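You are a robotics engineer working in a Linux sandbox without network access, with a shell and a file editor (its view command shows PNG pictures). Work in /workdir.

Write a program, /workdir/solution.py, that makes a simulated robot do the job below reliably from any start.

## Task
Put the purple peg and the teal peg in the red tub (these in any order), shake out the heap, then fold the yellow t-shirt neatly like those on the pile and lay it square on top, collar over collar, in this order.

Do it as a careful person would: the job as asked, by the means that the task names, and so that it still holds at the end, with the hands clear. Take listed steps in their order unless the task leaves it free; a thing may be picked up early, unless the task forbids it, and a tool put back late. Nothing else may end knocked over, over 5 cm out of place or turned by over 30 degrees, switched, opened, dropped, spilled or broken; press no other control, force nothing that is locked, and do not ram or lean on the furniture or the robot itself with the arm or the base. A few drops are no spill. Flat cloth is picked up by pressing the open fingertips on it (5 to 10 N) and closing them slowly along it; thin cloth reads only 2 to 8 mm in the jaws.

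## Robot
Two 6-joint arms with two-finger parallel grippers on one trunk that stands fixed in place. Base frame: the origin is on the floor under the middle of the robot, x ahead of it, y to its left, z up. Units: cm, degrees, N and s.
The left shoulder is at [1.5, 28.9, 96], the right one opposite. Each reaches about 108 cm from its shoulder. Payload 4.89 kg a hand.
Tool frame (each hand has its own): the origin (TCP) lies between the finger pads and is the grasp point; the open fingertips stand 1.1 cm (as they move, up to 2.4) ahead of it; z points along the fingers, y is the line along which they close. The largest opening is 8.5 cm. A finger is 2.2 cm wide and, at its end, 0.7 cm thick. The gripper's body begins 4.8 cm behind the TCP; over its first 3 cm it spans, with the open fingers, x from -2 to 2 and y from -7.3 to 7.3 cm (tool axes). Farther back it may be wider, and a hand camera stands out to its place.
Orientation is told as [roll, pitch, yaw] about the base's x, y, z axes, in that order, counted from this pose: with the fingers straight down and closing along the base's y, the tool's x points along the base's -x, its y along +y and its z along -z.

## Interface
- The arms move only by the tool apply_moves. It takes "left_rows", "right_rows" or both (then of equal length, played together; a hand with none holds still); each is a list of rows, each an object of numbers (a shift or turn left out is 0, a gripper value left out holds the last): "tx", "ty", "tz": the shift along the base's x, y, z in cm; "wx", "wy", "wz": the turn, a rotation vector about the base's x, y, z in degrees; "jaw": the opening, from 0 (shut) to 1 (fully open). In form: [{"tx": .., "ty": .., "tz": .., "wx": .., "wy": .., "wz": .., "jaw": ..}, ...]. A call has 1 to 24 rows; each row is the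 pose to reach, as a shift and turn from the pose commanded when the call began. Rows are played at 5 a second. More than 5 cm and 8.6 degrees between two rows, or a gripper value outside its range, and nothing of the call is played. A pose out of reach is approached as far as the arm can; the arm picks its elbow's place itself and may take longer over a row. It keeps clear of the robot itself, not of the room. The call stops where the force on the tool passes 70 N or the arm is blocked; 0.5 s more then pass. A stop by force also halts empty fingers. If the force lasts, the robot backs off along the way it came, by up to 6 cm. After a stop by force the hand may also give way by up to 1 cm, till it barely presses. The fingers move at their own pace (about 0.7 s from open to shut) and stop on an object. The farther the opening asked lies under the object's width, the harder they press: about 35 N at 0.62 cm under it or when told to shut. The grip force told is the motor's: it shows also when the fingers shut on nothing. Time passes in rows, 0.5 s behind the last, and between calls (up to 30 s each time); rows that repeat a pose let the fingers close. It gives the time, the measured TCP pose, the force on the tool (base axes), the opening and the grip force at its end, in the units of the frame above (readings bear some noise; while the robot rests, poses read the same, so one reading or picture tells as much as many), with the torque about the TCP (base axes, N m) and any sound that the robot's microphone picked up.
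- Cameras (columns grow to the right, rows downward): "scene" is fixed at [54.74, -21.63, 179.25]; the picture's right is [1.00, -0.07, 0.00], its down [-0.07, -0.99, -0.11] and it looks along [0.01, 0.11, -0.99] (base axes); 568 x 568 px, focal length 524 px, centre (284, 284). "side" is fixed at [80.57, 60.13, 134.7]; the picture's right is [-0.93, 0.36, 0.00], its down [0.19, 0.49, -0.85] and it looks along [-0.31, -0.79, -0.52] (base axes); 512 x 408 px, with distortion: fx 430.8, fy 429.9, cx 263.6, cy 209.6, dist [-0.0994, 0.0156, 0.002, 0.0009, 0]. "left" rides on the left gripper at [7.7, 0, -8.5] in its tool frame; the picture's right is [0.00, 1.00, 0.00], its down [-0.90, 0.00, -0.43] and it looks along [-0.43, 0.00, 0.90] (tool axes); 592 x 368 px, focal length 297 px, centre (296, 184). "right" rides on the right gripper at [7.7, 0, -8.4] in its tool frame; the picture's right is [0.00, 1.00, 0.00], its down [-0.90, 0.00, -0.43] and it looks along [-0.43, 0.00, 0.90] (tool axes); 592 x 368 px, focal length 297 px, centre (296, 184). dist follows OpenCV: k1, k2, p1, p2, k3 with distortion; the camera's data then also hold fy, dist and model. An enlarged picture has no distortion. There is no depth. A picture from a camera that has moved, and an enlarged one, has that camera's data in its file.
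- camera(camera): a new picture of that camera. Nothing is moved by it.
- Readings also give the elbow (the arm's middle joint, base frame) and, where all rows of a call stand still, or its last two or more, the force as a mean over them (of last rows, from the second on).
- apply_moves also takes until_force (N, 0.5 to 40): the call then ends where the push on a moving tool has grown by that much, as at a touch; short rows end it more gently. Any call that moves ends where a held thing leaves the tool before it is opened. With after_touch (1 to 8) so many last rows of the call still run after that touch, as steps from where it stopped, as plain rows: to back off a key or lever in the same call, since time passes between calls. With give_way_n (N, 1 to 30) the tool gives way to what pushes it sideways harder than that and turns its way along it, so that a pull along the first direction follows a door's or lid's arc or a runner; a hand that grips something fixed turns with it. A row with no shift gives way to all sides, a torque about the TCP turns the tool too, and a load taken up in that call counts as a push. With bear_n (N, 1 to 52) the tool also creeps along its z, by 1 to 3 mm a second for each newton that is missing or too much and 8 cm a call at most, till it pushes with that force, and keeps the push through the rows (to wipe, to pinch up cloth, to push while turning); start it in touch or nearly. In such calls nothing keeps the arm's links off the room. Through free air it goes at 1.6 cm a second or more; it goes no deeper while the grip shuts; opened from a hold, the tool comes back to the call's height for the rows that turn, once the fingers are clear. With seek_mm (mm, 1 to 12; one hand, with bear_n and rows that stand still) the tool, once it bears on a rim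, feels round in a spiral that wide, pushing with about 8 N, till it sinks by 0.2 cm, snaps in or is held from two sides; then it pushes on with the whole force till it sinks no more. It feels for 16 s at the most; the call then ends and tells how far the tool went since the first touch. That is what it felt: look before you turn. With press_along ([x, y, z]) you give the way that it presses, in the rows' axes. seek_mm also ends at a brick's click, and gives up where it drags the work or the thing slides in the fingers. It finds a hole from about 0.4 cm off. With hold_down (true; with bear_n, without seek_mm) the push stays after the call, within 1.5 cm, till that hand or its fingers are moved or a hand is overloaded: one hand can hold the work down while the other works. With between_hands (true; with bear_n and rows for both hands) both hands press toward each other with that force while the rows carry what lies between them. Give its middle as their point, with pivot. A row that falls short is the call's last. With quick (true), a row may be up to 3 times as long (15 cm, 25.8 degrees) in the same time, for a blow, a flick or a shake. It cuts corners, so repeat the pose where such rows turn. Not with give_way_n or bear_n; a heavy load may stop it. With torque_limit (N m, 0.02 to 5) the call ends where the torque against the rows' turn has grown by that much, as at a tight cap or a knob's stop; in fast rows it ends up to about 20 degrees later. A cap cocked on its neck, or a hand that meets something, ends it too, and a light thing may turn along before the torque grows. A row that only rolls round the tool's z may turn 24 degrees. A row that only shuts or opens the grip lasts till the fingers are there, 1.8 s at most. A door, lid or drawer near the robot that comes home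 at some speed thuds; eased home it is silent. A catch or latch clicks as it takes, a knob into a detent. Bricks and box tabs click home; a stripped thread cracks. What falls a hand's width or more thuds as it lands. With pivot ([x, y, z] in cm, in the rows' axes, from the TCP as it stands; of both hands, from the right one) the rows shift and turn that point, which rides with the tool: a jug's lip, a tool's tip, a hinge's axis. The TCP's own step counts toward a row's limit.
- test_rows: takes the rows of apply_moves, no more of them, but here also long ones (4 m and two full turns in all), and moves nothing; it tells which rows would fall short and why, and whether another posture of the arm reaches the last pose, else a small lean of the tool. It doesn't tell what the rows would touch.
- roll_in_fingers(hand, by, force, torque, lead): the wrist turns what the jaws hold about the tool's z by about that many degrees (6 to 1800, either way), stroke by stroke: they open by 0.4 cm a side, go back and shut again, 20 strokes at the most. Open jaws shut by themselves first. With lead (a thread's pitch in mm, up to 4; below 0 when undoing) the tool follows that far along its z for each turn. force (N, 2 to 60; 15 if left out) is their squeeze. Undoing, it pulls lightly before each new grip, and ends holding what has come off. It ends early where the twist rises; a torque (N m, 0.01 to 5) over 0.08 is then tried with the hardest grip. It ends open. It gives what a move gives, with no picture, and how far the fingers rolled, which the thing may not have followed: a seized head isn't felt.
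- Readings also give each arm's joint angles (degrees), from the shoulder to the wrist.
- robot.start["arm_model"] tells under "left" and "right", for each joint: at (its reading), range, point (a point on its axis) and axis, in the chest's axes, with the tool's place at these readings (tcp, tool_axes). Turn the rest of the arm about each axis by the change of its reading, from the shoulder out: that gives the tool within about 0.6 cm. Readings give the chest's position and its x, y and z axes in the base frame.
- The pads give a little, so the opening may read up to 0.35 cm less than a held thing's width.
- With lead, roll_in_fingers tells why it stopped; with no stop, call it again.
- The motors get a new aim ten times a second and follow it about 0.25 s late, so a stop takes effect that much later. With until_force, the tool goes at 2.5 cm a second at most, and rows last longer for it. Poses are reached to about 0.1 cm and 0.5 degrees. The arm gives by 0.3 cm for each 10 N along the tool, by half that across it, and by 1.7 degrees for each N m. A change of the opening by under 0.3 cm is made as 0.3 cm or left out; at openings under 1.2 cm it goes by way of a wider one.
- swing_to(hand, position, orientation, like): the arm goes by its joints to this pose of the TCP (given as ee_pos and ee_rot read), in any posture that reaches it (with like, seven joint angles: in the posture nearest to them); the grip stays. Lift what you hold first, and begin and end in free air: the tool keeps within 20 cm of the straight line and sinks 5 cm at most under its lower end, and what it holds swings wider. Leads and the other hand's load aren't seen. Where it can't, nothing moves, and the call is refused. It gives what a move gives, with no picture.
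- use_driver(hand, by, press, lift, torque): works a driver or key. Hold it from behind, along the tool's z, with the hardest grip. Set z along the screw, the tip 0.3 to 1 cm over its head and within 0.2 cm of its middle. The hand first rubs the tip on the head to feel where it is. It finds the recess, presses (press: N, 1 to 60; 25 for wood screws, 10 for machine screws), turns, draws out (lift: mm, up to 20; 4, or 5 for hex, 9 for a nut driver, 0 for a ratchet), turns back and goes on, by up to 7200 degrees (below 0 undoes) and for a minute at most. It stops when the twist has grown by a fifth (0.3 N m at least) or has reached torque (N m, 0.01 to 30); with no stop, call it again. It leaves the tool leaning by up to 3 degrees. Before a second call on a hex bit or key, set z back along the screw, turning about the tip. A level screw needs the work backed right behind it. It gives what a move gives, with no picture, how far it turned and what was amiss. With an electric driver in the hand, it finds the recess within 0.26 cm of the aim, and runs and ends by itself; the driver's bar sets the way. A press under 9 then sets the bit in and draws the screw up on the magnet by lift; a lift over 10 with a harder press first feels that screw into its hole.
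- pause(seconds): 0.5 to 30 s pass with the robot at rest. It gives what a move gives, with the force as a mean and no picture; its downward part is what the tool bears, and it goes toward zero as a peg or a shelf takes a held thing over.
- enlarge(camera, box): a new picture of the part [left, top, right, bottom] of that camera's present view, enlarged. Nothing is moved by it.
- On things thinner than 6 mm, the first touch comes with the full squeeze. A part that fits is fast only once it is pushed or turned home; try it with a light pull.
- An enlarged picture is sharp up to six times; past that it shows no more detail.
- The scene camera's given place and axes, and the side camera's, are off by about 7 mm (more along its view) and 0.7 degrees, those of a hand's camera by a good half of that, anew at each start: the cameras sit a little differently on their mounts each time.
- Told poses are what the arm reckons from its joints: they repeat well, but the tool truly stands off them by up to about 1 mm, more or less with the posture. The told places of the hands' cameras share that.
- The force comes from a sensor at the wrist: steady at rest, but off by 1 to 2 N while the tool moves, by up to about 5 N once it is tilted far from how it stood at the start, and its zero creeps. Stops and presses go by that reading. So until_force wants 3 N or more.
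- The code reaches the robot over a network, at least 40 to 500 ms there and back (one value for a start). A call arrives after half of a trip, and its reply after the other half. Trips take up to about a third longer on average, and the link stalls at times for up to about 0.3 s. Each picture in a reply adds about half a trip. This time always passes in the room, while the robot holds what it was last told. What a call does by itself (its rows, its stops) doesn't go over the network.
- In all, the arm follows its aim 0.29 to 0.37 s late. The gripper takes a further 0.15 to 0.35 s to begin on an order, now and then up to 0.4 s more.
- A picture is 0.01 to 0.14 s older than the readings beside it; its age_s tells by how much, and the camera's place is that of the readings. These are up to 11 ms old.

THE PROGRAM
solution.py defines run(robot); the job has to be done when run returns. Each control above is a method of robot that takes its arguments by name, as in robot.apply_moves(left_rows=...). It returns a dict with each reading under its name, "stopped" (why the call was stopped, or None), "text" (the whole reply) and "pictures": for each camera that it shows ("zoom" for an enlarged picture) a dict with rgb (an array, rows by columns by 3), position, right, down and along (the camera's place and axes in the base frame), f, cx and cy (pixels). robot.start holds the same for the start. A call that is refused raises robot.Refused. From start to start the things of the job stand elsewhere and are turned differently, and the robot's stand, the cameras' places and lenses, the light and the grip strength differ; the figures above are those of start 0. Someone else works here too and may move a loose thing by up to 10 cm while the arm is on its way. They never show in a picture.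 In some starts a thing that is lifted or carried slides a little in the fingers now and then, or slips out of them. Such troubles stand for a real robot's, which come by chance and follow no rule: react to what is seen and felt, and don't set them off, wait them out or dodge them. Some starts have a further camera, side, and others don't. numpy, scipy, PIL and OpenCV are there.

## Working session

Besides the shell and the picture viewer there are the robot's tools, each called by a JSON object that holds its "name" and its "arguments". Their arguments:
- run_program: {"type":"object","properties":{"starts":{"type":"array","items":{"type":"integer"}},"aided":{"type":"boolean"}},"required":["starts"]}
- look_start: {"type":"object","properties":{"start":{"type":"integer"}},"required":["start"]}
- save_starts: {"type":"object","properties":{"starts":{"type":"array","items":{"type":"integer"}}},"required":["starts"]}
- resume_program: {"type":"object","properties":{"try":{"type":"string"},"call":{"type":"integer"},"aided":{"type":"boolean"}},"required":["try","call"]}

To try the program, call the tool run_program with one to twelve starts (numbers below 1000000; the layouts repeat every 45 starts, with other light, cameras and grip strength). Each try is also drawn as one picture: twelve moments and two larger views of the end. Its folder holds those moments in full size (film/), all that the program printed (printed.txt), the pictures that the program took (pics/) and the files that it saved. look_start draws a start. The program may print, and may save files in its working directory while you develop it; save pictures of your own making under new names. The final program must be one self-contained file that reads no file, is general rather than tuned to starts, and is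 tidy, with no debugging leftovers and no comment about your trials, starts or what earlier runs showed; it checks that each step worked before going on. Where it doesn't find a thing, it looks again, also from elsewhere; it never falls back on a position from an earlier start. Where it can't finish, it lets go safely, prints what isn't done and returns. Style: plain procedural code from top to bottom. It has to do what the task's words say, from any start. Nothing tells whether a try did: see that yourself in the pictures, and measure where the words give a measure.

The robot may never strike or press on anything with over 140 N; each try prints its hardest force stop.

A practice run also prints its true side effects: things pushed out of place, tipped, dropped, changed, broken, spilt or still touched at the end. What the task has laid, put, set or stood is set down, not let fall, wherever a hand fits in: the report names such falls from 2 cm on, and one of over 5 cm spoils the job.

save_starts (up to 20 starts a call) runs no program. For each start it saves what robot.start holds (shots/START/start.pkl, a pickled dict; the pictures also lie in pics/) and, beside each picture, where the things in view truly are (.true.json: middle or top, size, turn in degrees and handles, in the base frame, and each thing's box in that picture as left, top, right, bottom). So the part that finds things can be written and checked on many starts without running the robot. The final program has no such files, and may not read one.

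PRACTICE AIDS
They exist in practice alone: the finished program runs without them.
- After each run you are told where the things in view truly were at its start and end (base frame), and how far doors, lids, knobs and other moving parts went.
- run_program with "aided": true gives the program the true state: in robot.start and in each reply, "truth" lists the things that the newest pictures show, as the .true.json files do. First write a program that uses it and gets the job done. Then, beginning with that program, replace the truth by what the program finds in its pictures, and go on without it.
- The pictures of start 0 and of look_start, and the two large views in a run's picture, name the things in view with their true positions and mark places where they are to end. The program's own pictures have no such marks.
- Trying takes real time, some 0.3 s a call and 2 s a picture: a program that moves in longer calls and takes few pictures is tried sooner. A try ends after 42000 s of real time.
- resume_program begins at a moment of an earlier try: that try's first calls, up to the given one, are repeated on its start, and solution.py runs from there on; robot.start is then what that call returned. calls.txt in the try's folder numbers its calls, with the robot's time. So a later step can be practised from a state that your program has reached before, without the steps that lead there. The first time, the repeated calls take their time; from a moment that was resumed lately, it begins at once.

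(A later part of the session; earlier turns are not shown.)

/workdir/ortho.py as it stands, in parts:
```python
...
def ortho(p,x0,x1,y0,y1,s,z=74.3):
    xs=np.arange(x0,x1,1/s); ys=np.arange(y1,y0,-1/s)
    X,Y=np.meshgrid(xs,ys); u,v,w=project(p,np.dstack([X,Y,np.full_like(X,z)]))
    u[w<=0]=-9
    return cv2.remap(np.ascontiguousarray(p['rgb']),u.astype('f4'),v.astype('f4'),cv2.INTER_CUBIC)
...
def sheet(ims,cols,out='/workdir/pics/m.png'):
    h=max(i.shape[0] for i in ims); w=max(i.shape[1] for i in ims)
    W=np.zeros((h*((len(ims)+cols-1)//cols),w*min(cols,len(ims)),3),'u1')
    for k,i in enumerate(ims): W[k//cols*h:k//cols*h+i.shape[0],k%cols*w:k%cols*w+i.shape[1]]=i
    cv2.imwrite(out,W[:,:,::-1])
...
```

View /workdir/pics/m.png

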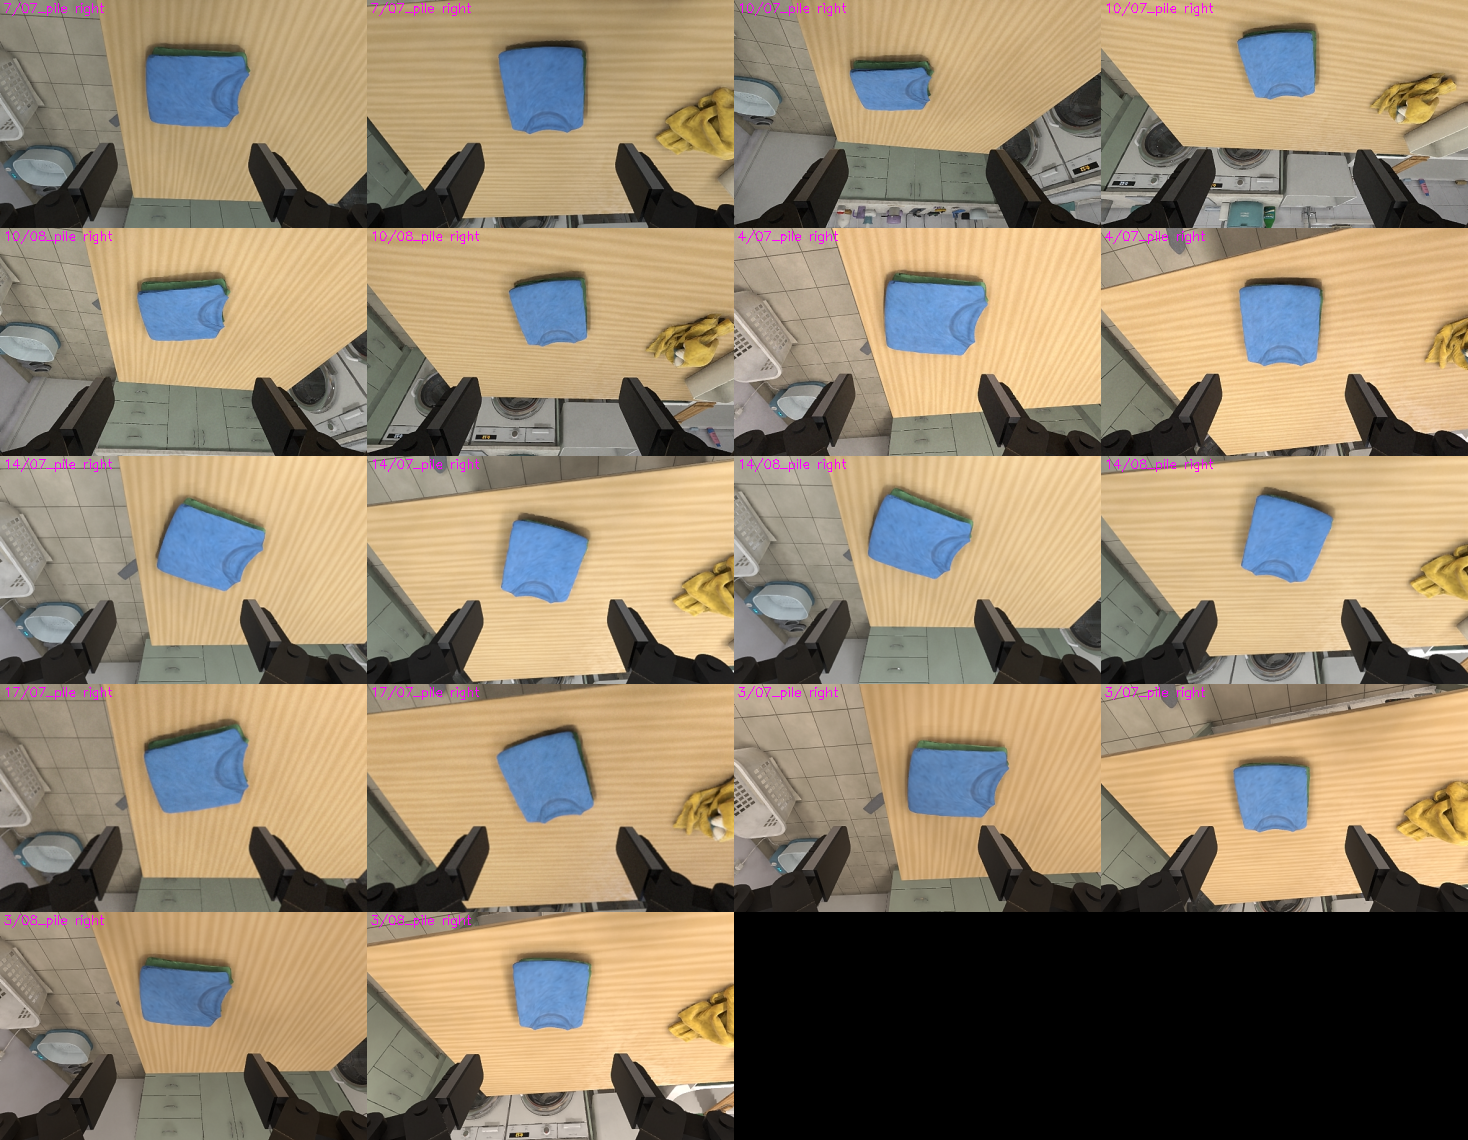

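```bash
cd /workdir; cat > /tmp/pl.py <<'E'
import sys; sys.path.insert(0,'/workdir')
import pickle,glob,cv2,numpy as np
from ortho import ortho,sheet
ims=[]
for n in (7,14,3,10):
    f=sorted(glob.glob(f'/workdir/runs/008_start{n}/*_pile.pkl'))[-1]; d=pickle.load(open(f,'rb'))
    t=d['truth']['folded blue t-shirt']; c=np.array(t['centre'][:2]); s=11; h=17
    for k in (0,1):
        im=ortho(d['pics'][k][1],c[0]-h,c[0]+h,c[1]-h,c[1]+h,s,77.4).copy()
        for name,col in (('folded blue t-shirt',(255,0,0)),('folded green t-shirt',(255,255,255))):
            t=d['truth'][name]
            a=np.radians(t['yaw']); u=np.array([np.cos(a),np.sin(a)]); v=np.array([-u[1],u[0]])
            P=[np.array(t['centre'][:2])+i*u*18.9/2+j*v*22.9/2 for i,j in((1,1),(1,-1),(-1,-1),(-1,1))]
            cv2.polylines(im,[np.int32([((p[0]-c[0]+h)*s,(c[1]+h-p[1])*s) for p in P])],True,col,1)
        ims.append(im)
sheet(ims,4)
E
python3 /tmp/pl.py; cat mock.py | head -120
```

```text
import pickle,sys,os,json,numpy as np,cv2,time
from scipy.spatial.transform import Rotation as Rot
src=open('/workdir/solution.py').read()
D=np.diag([-1.,1,-1]); HN=('left','right')
def hd(a): return np.array([np.cos(np.radians(a)),np.sin(np.radians(a))])
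def lf(v): return np.array([-v[1],v[0]])
def rect(c,yaw,a,b): e=hd(yaw);f=lf(e); return np.array([c+e*a/2*i+f*b/2*j for i,j in((1,1),(-1,1),(-1,-1),(1,-1))])
def layout(no):
    tr={}
    for c in ('scene','left','right','side'):
        for t in json.load(open(f'/workdir/shots/{no}/pics/000_{c}.true.json'))['things']: tr[t['name']]=t
    return tr
class Refused(Exception): pass
class R:
    Refused=Refused
    def __init__(s,no,g):
        s.g=g; s.start=pickle.load(open(f'/workdir/shots/{no}/start.pkl','rb')); tr=layout(no); s.no=no
        s.H=H=np.array(tr['yellow t-shirt']['centre'][:2]); get=lambda k,d:(np.array(tr[k]['centre'][:2]),tr[k]['yaw']) if k in tr else d
        s.o={'tub':get('red tub',0),'purple':get('purple peg',0),'teal':get('teal peg',0),'basket':get('small washing basket',(H+[-8,32],-135)),'pile':get('folded blue t-shirt',(H+[22.5,-38.5],-42))}
        s.p={h:(np.array(s.start[h+'_ee_pos']),Rot.from_euler('xyz',s.start[h+'_ee_rot'],degrees=True).as_matrix()@D) for h in HN}
        s.w={h:8.5 for h in HN}; s.held={h:None for h in HN}; s.t=0; s.stage=0; s.sg=1 if tr['yellow t-shirt']['neck'][0]>H[0] else -1; s.worst=0
        s.shirt=[(H+s.sg*np.array([[11.5,-5],[10.5,3.5],[4,4],[0,9],[-8,4],[-12,2],[-9,-3],[-3,-7]]),0,0.6,(205,175,70)),(rect(H,0,9,8),0,9,(205,175,70))]
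    def rep(s,stopped=None):
        r={'clock':round(s.t,1),'text':'','stopped':stopped,'pictures':{}}
        for h in HN:
            r[h+'_ee_pos']=s.p[h][0].tolist(); r[h+'_ee_rot']=Rot.from_matrix(s.p[h][1]@D).as_euler('xyz',degrees=True).tolist(); r[h+'_width']=s.w[h]; r[h+'_contact_force']=[0,0,0]; r[h+'_finger_force']=0
        return r
    def tip(s,h): return s.p[h][0]+2.4*s.p[h][1][:,2]
    def released(s):
        Y=(205,175,70); a,b=s.tip('left')[:2],s.tip('right')[:2]; m=(a+b)/2; l=(a-b)/np.linalg.norm(a-b); ax=-lf(l); s.stage+=1
        P=lambda pts,o,ax:np.array([o+p*ax+q*lf(ax) for p,q in pts])
        if s.stage==1:
            s.shirt=[(P([(-1,20),(4,19),(23,14.5),(23,-14.5),(4,-19),(-1,-20)],m,ax),0,.6,Y)]
            s.shirt+=[(P([(1,2),(4,2),(4,-2),(1,-2)],m,ax),.6,.6,(225,85,55))] if s.sg>0 else [(P([(1,8),(4,8),(4,-8),(1,-8)],m,ax),.6,.6,(225,220,210))]
        else:
            if s.stage==2: s.fr=(m-1.5*ax,ax)
            half=lambda f:[(0,9.5),(40,9.5),(41,6),(39,0)] if f else [(0,15.5),(25,15.5),(23,18.5),(31,22.5),(38.5,15.5),(41,6),(39,0)]
            if s.stage<5: s.shirt=[(P(half(s.stage>2)+[(p,-q) for p,q in half(s.stage>3)[::-1]],*s.fr),0,.6,Y)]
            if s.stage==5: s.shirt=[(P([(18,9.5),(41,9.5),(41,-9.5),(18,-9.5)],*s.fr),0,2,Y)]
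            if s.stage>=6:
                v=s.p['right'][1][:2,2]; v=v/np.linalg.norm(v); o=b-2.5*v
                s.shirt=[(P([(0,9.5),(23,9.5),(23,-9.5),(0,-9.5)],o,v),4.2,6.3,Y),(P([(20,5),(17.5,0),(20,-5),(18.3,0)],o,v),6.3,6.3,(150,125,50))]
    def apply_moves(s,until_force=None,quick=False,**k):
        n=None; base=dict(s.p); stopped=None; k={h:k[h+'_rows'] for h in HN if h+'_rows' in k}; ns={len(v) for v in k.values()}
        assert len(ns)==1 and 1<=min(ns)<=24,ns
        for i in range(min(ns)):
            rel=False; s.t+=.2
            for h,rows in k.items():
                w=rows[i]; p=base[h][0]+[w['tx'],w['ty'],w['tz']]; Rr=Rot.from_rotvec(np.radians([w['wx'],w['wy'],w['wz']])).as_matrix()@base[h][1]
                q=3 if quick else 1
                assert np.linalg.norm(p-s.p[h][0])<=5*q and np.degrees(Rot.from_matrix(Rr@s.p[h][1].T).magnitude())<=8.6*q,'step'
                s.p[h]=(p,Rr); t=s.tip(h)
                if until_force and t[2]<74: s.p[h]=(p+[0,0,74-t[2]],Rr); stopped='touch'
                if s.held[h] in s.o: s.o[s.held[h]]=(t[:2],np.degrees(np.arctan2(-Rr[1,0],-Rr[0,0])))
                if 'jaw' in w:
                    assert 0<=w['jaw']<=1; j=w['jaw']*8.5
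                    if j<1.4 and not s.held[h] and t[2]<78:
                        for c in ('purple','teal'):
                            if np.linalg.norm(t[:2]-s.o[c][0])<1.5: s.held[h]=c
                        if j<.1 and not s.held[h] and np.linalg.norm(s.o['tub'][0]-s.o['teal'][0])<6: s.held[h]='cloth'
                    if j>2 and s.held[h]: rel|=s.held[h]=='cloth'; s.held[h]=None
                    s.w[h]=j if not s.held[h] else .4 if s.held[h]=='cloth' else 1.64
            if until_force==3 and np.linalg.norm(s.tip('left')-s.tip('right'))>(40 if s.stage==0 else 28): stopped='taut'
            if rel: s.released()
            s.check()
            if stopped: break
        s.t+=.7
        return s.rep(stopped)
    def check(s):
        g=s.g; st=g['state']
        if 'table' not in st: return
        old=st['reply']; st['reply']=s.rep(); sh=[g['arm_balls'](h,g['measured_pose'](h,st[h][3])[None]) for h in HN]; o=g['overlap'](sh[0][0],sh[1][0])[0]
        if max(o,sh[0][1][0],sh[1][1][0])>0.9: s.bad.append((round(s.t,1),sys._getframe(4).f_code.co_name,s.stage,round(o,1),round(sh[0][1][0],1),round(sh[1][1][0],1)))
        st['reply']=old
    def camera(s,camera):
        p=dict(s.start['pictures'][camera])
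        if camera in HN:
            t,Rr=s.p[camera]; p.update(position=t+Rr@[7.7,0,-8.5],right=Rr@[0,1,0],down=Rr@[-.903,0,-.43],along=Rr@[-.43,0,.903])
            im=np.full((368,592,3),(120,117,110),'u1')
            def draw(poly,z0,z1,col):
                poly=np.vstack([np.linspace(a,b,40) for a,b in zip(poly,np.roll(poly,-1,0))]); out=[]
                for z in np.linspace(z0,z1,max(1,int((z1-z0)*2))):
                    d=np.c_[poly,np.full(len(poly),74+z)]-p['position']; w=d@p['along']; ok=w>2
                    if ok.sum()>2: cv2.fillPoly(im,[np.rint(np.c_[p['cx']+p['f']*(d@p['right'])/w,p['cy']+p['f']*(d@p['down'])/w][ok]*8).astype('i4')],col,cv2.LINE_AA,3)
            c=s.H+[-49,7]; u=hd(-45);v=hd(45)
            draw(np.array([c,c+u*160,c+u*160+v*72,c+v*72]),0,0,(200,170,125))
            draw(rect(*s.o['basket'],28,19),0,8.5,(225,222,210)); draw(rect(*s.o['tub'],15,9),0,3,(175,65,50))
            draw(rect(*s.o['pile'],18.9,22.9),0,2.1,(50,85,55)); draw(rect(*s.o['pile'],18.9,22.9),2.1,4.2,(85,130,190))
            c,y=s.o['pile']; draw(np.array([c+a*hd(y+90)+b*hd(y) for a,b in [(9,5),(6,0),(9,-5),(6.8,0)]]),4.2,4.2,(60,95,150))
            for k,col in (('purple',(140,85,185)),('teal',(55,165,150))):
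                if k not in s.held.values(): draw(rect(*s.o[k],8.4,1.8),0,1.6,col)
            if 'cloth' not in s.held.values():
                for l in s.shirt: draw(*l)
            p['rgb']=im
        r=s.rep(); r['pictures']={camera:p}; s.t+=.3; return r
    def pause(s,seconds): s.t+=seconds; return s.rep()
if __name__=='__main__':
  for no in map(int,sys.argv[1:]):
    d=f'/tmp/mk/x_start{no}'; os.makedirs(d,exist_ok=True); os.chdir(d); os.system('rm -f *'); g={}; exec(compile(src,'solution.py','exec'),g)
    r=R(no%45,g); r.bad=[]; t0=time.process_time(); g['run'](r)
    bad={}
    for b in r.bad: k=b[1:3]; bad[k]=np.maximum(bad.get(k,0),b[3:]).round(1)
    print('start',no,'sim',round(r.t),'cpu',round(time.process_time()-t0,1),'stage',r.stage,{k:v.tolist() for k,v in bad.items()})
```

View /workdir/pics/m.png

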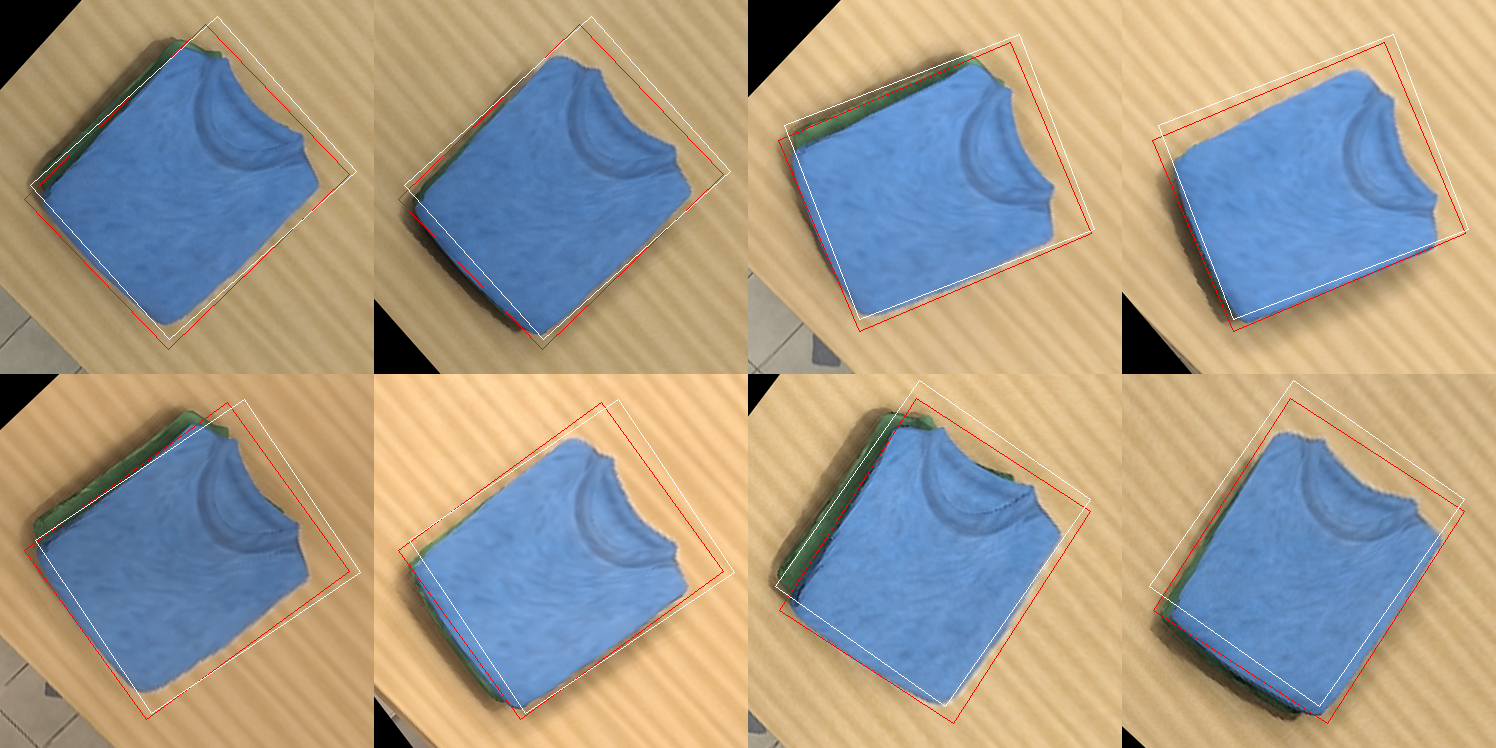

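```bash
cd /workdir; grep -H MISHAP runs/00[678]_start*/log.txt | cut -c1-200; grep -h "^first edge" runs/008_start*/log.txt | tr '\n' ';'; echo; grep -H "^site" runs/008_start*/log.txt | cut -c10-80 | paste - -; grep -h "TIGHT" runs/008_start*/log.txt | awk '{print $2}' | sort | uniq -c; for n in 7 4 17 0; do grep "until_force:3" runs/008_start$n/log.txt | cut -c1-190; done; cat runs/008_start7/printed.txt
```

```text
runs/008_start8/log.txt:MISHAP stopped in row 11 (right hand): the held thing left the tool; the commanded pose is now the measured one
runs/008_start9/log.txt:MISHAP the peg is not in the fingers
first edge 8.026 90.82;first edge 9.165 89.19;first edge 8.469 90.87;first edge 9.386 88.26;first edge 8.333 86.71;first edge 8.959 87.44;first edge 9.021 86.53;first edge 8.127 87.51;first edge 8.892 89.14;first edge 8.281 89.13;first edge 14.58 104.3;
start0/log.txt:site 0.4015 [ 71. -20.] 90	start0/log.txt:site 0.6149 [59. -6.] 0
start1/log.txt:site 0.204 [ 71. -20.] 90	start1/log.txt:site 0.2667 [59. -3.] 0
start10/log.txt:site 2.002 [ 76. -22.] 90	start10/log.txt:site 9.73 [70.  0.] -4
start14/log.txt:site 0.2228 [ 71. -20.] 90	start14/log.txt:site 0.2958 [56. -3.] 0
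start16/log.txt:site 0.5183 [ 73. -20.] 90	start16/log.txt:site 1.101 [ 60. -11.] 0
start17/log.txt:site 0.2085 [ 70. -21.] 90	start17/log.txt:site 0.03388 [52. -5.] 0
start19/log.txt:site 0.1978 [ 70. -21.] 90	start19/log.txt:site 0.1965 [55. -6.] 0
start3/log.txt:site 1.166 [ 75. -20.] 90	start3/log.txt:site 1.629 [ 62. -10.] 0
start4/log.txt:site 0.4475 [ 68. -22.] 90	start4/log.txt:site 0.3648 [ 56. -11.] 0
start7/log.txt:site 0.1751 [ 70. -21.] 90	start7/log.txt:site 0.2669 [55. -5.] 0
start8/log.txt:site 0.413 [ 71. -20.] 90	start8/log.txt:site 0.229 [55. -8.] 0
start9/log.txt:site 0.2082 [ 70. -21.] 90	start9/log.txt:site 0.2367 [57. -6.] 0
      2 pinch<fold_over
      1 raised<let_go
      1 raised<travel
  . hang_and_shake<shake_by_ends n9 {until_force:3} clk 85.9 real 921 | [ 50.1   4.  104.9  -6.3   0.1  -0.1] F[2.8 0.6 0.1] w0.77 | [ 89.9   4.1 105.   -5.9  35.1  15. ] F[-2.3  0.3  1.1] w
  . hang_and_shake<shake_by_hem n8 {until_force:3} clk 114.6 real 1894 | [ 62.9   8.9 116.5  89.7  -0.1  -0.4] F[ 0.7 -2.3  0.3] w0.32 | [ 63.  -18.9 116.5  89.7   0.    0.1] F[0.4 1.6 0.3] 
  . hang_and_shake<shake_by_ends n9 {until_force:3} clk 85.6 real 943 | [ 48.8   3.  105.1  -4.4   0.2  -0. ] F[ 2.9 -0.1 -0.8] w0.48 | [ 87.3   3.  105.   -4.   29.6  14.9] F[-2.3  0.5 -0.5
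  . hang_and_shake<shake_by_hem n8 {until_force:3} clk 115.9 real 1894 | [ 64.    3.5 116.4 -89.8   4.8   0.1] F[ 0.  -2.6 -0.5] w0.35 | [ 64.1 -25.5 116.6 -90.2   0.3  -0.2] F[-0.9  1.6 -0.
  . hang_and_shake<shake_by_ends n9 {until_force:3} clk 80.4 real 875 | [ 50.7   4.  104.9  -4.6   0.1   0.1] F[ 2.7 -0.3 -0.7] w0.63 | [ 89.2   4.1 104.9  -4.2  34.7  14.5] F[-2.2 -0.8 -0.2
  . hang_and_shake<shake_by_hem n8 {until_force:3} clk 107.4 real 1702 | [ 60.    9.5 116.5 -89.7   0.1   0. ] F[-0.1 -2.6  0. ] w0.28 | [ 60.  -19.6 116.4 -90.    0.2  -0.2] F[-0.2  2.7 -0.
  . hang_and_shake<shake_by_ends n9 {until_force:3} clk 73.2 real 772 | [ 50.9   5.  105.   -6.1   0.1  -0.1] F[2.9 0.4 0.3] w0.72 | [ 91.   5. 105.  -6.  35.  20.] F[-2.9  0.4 -1.7] w0.48 s
  . hang_and_shake<shake_by_hem n8 {until_force:3} clk 98.1 real 1649 | [ 66.9   8.  116.4  89.8   4.7  -0.1] F[-0.5 -2.4  0.1] w0.32 | [ 67.1 -19.9 116.5  90.1  -0.    0.4] F[-0.6  2.2  0.2
```

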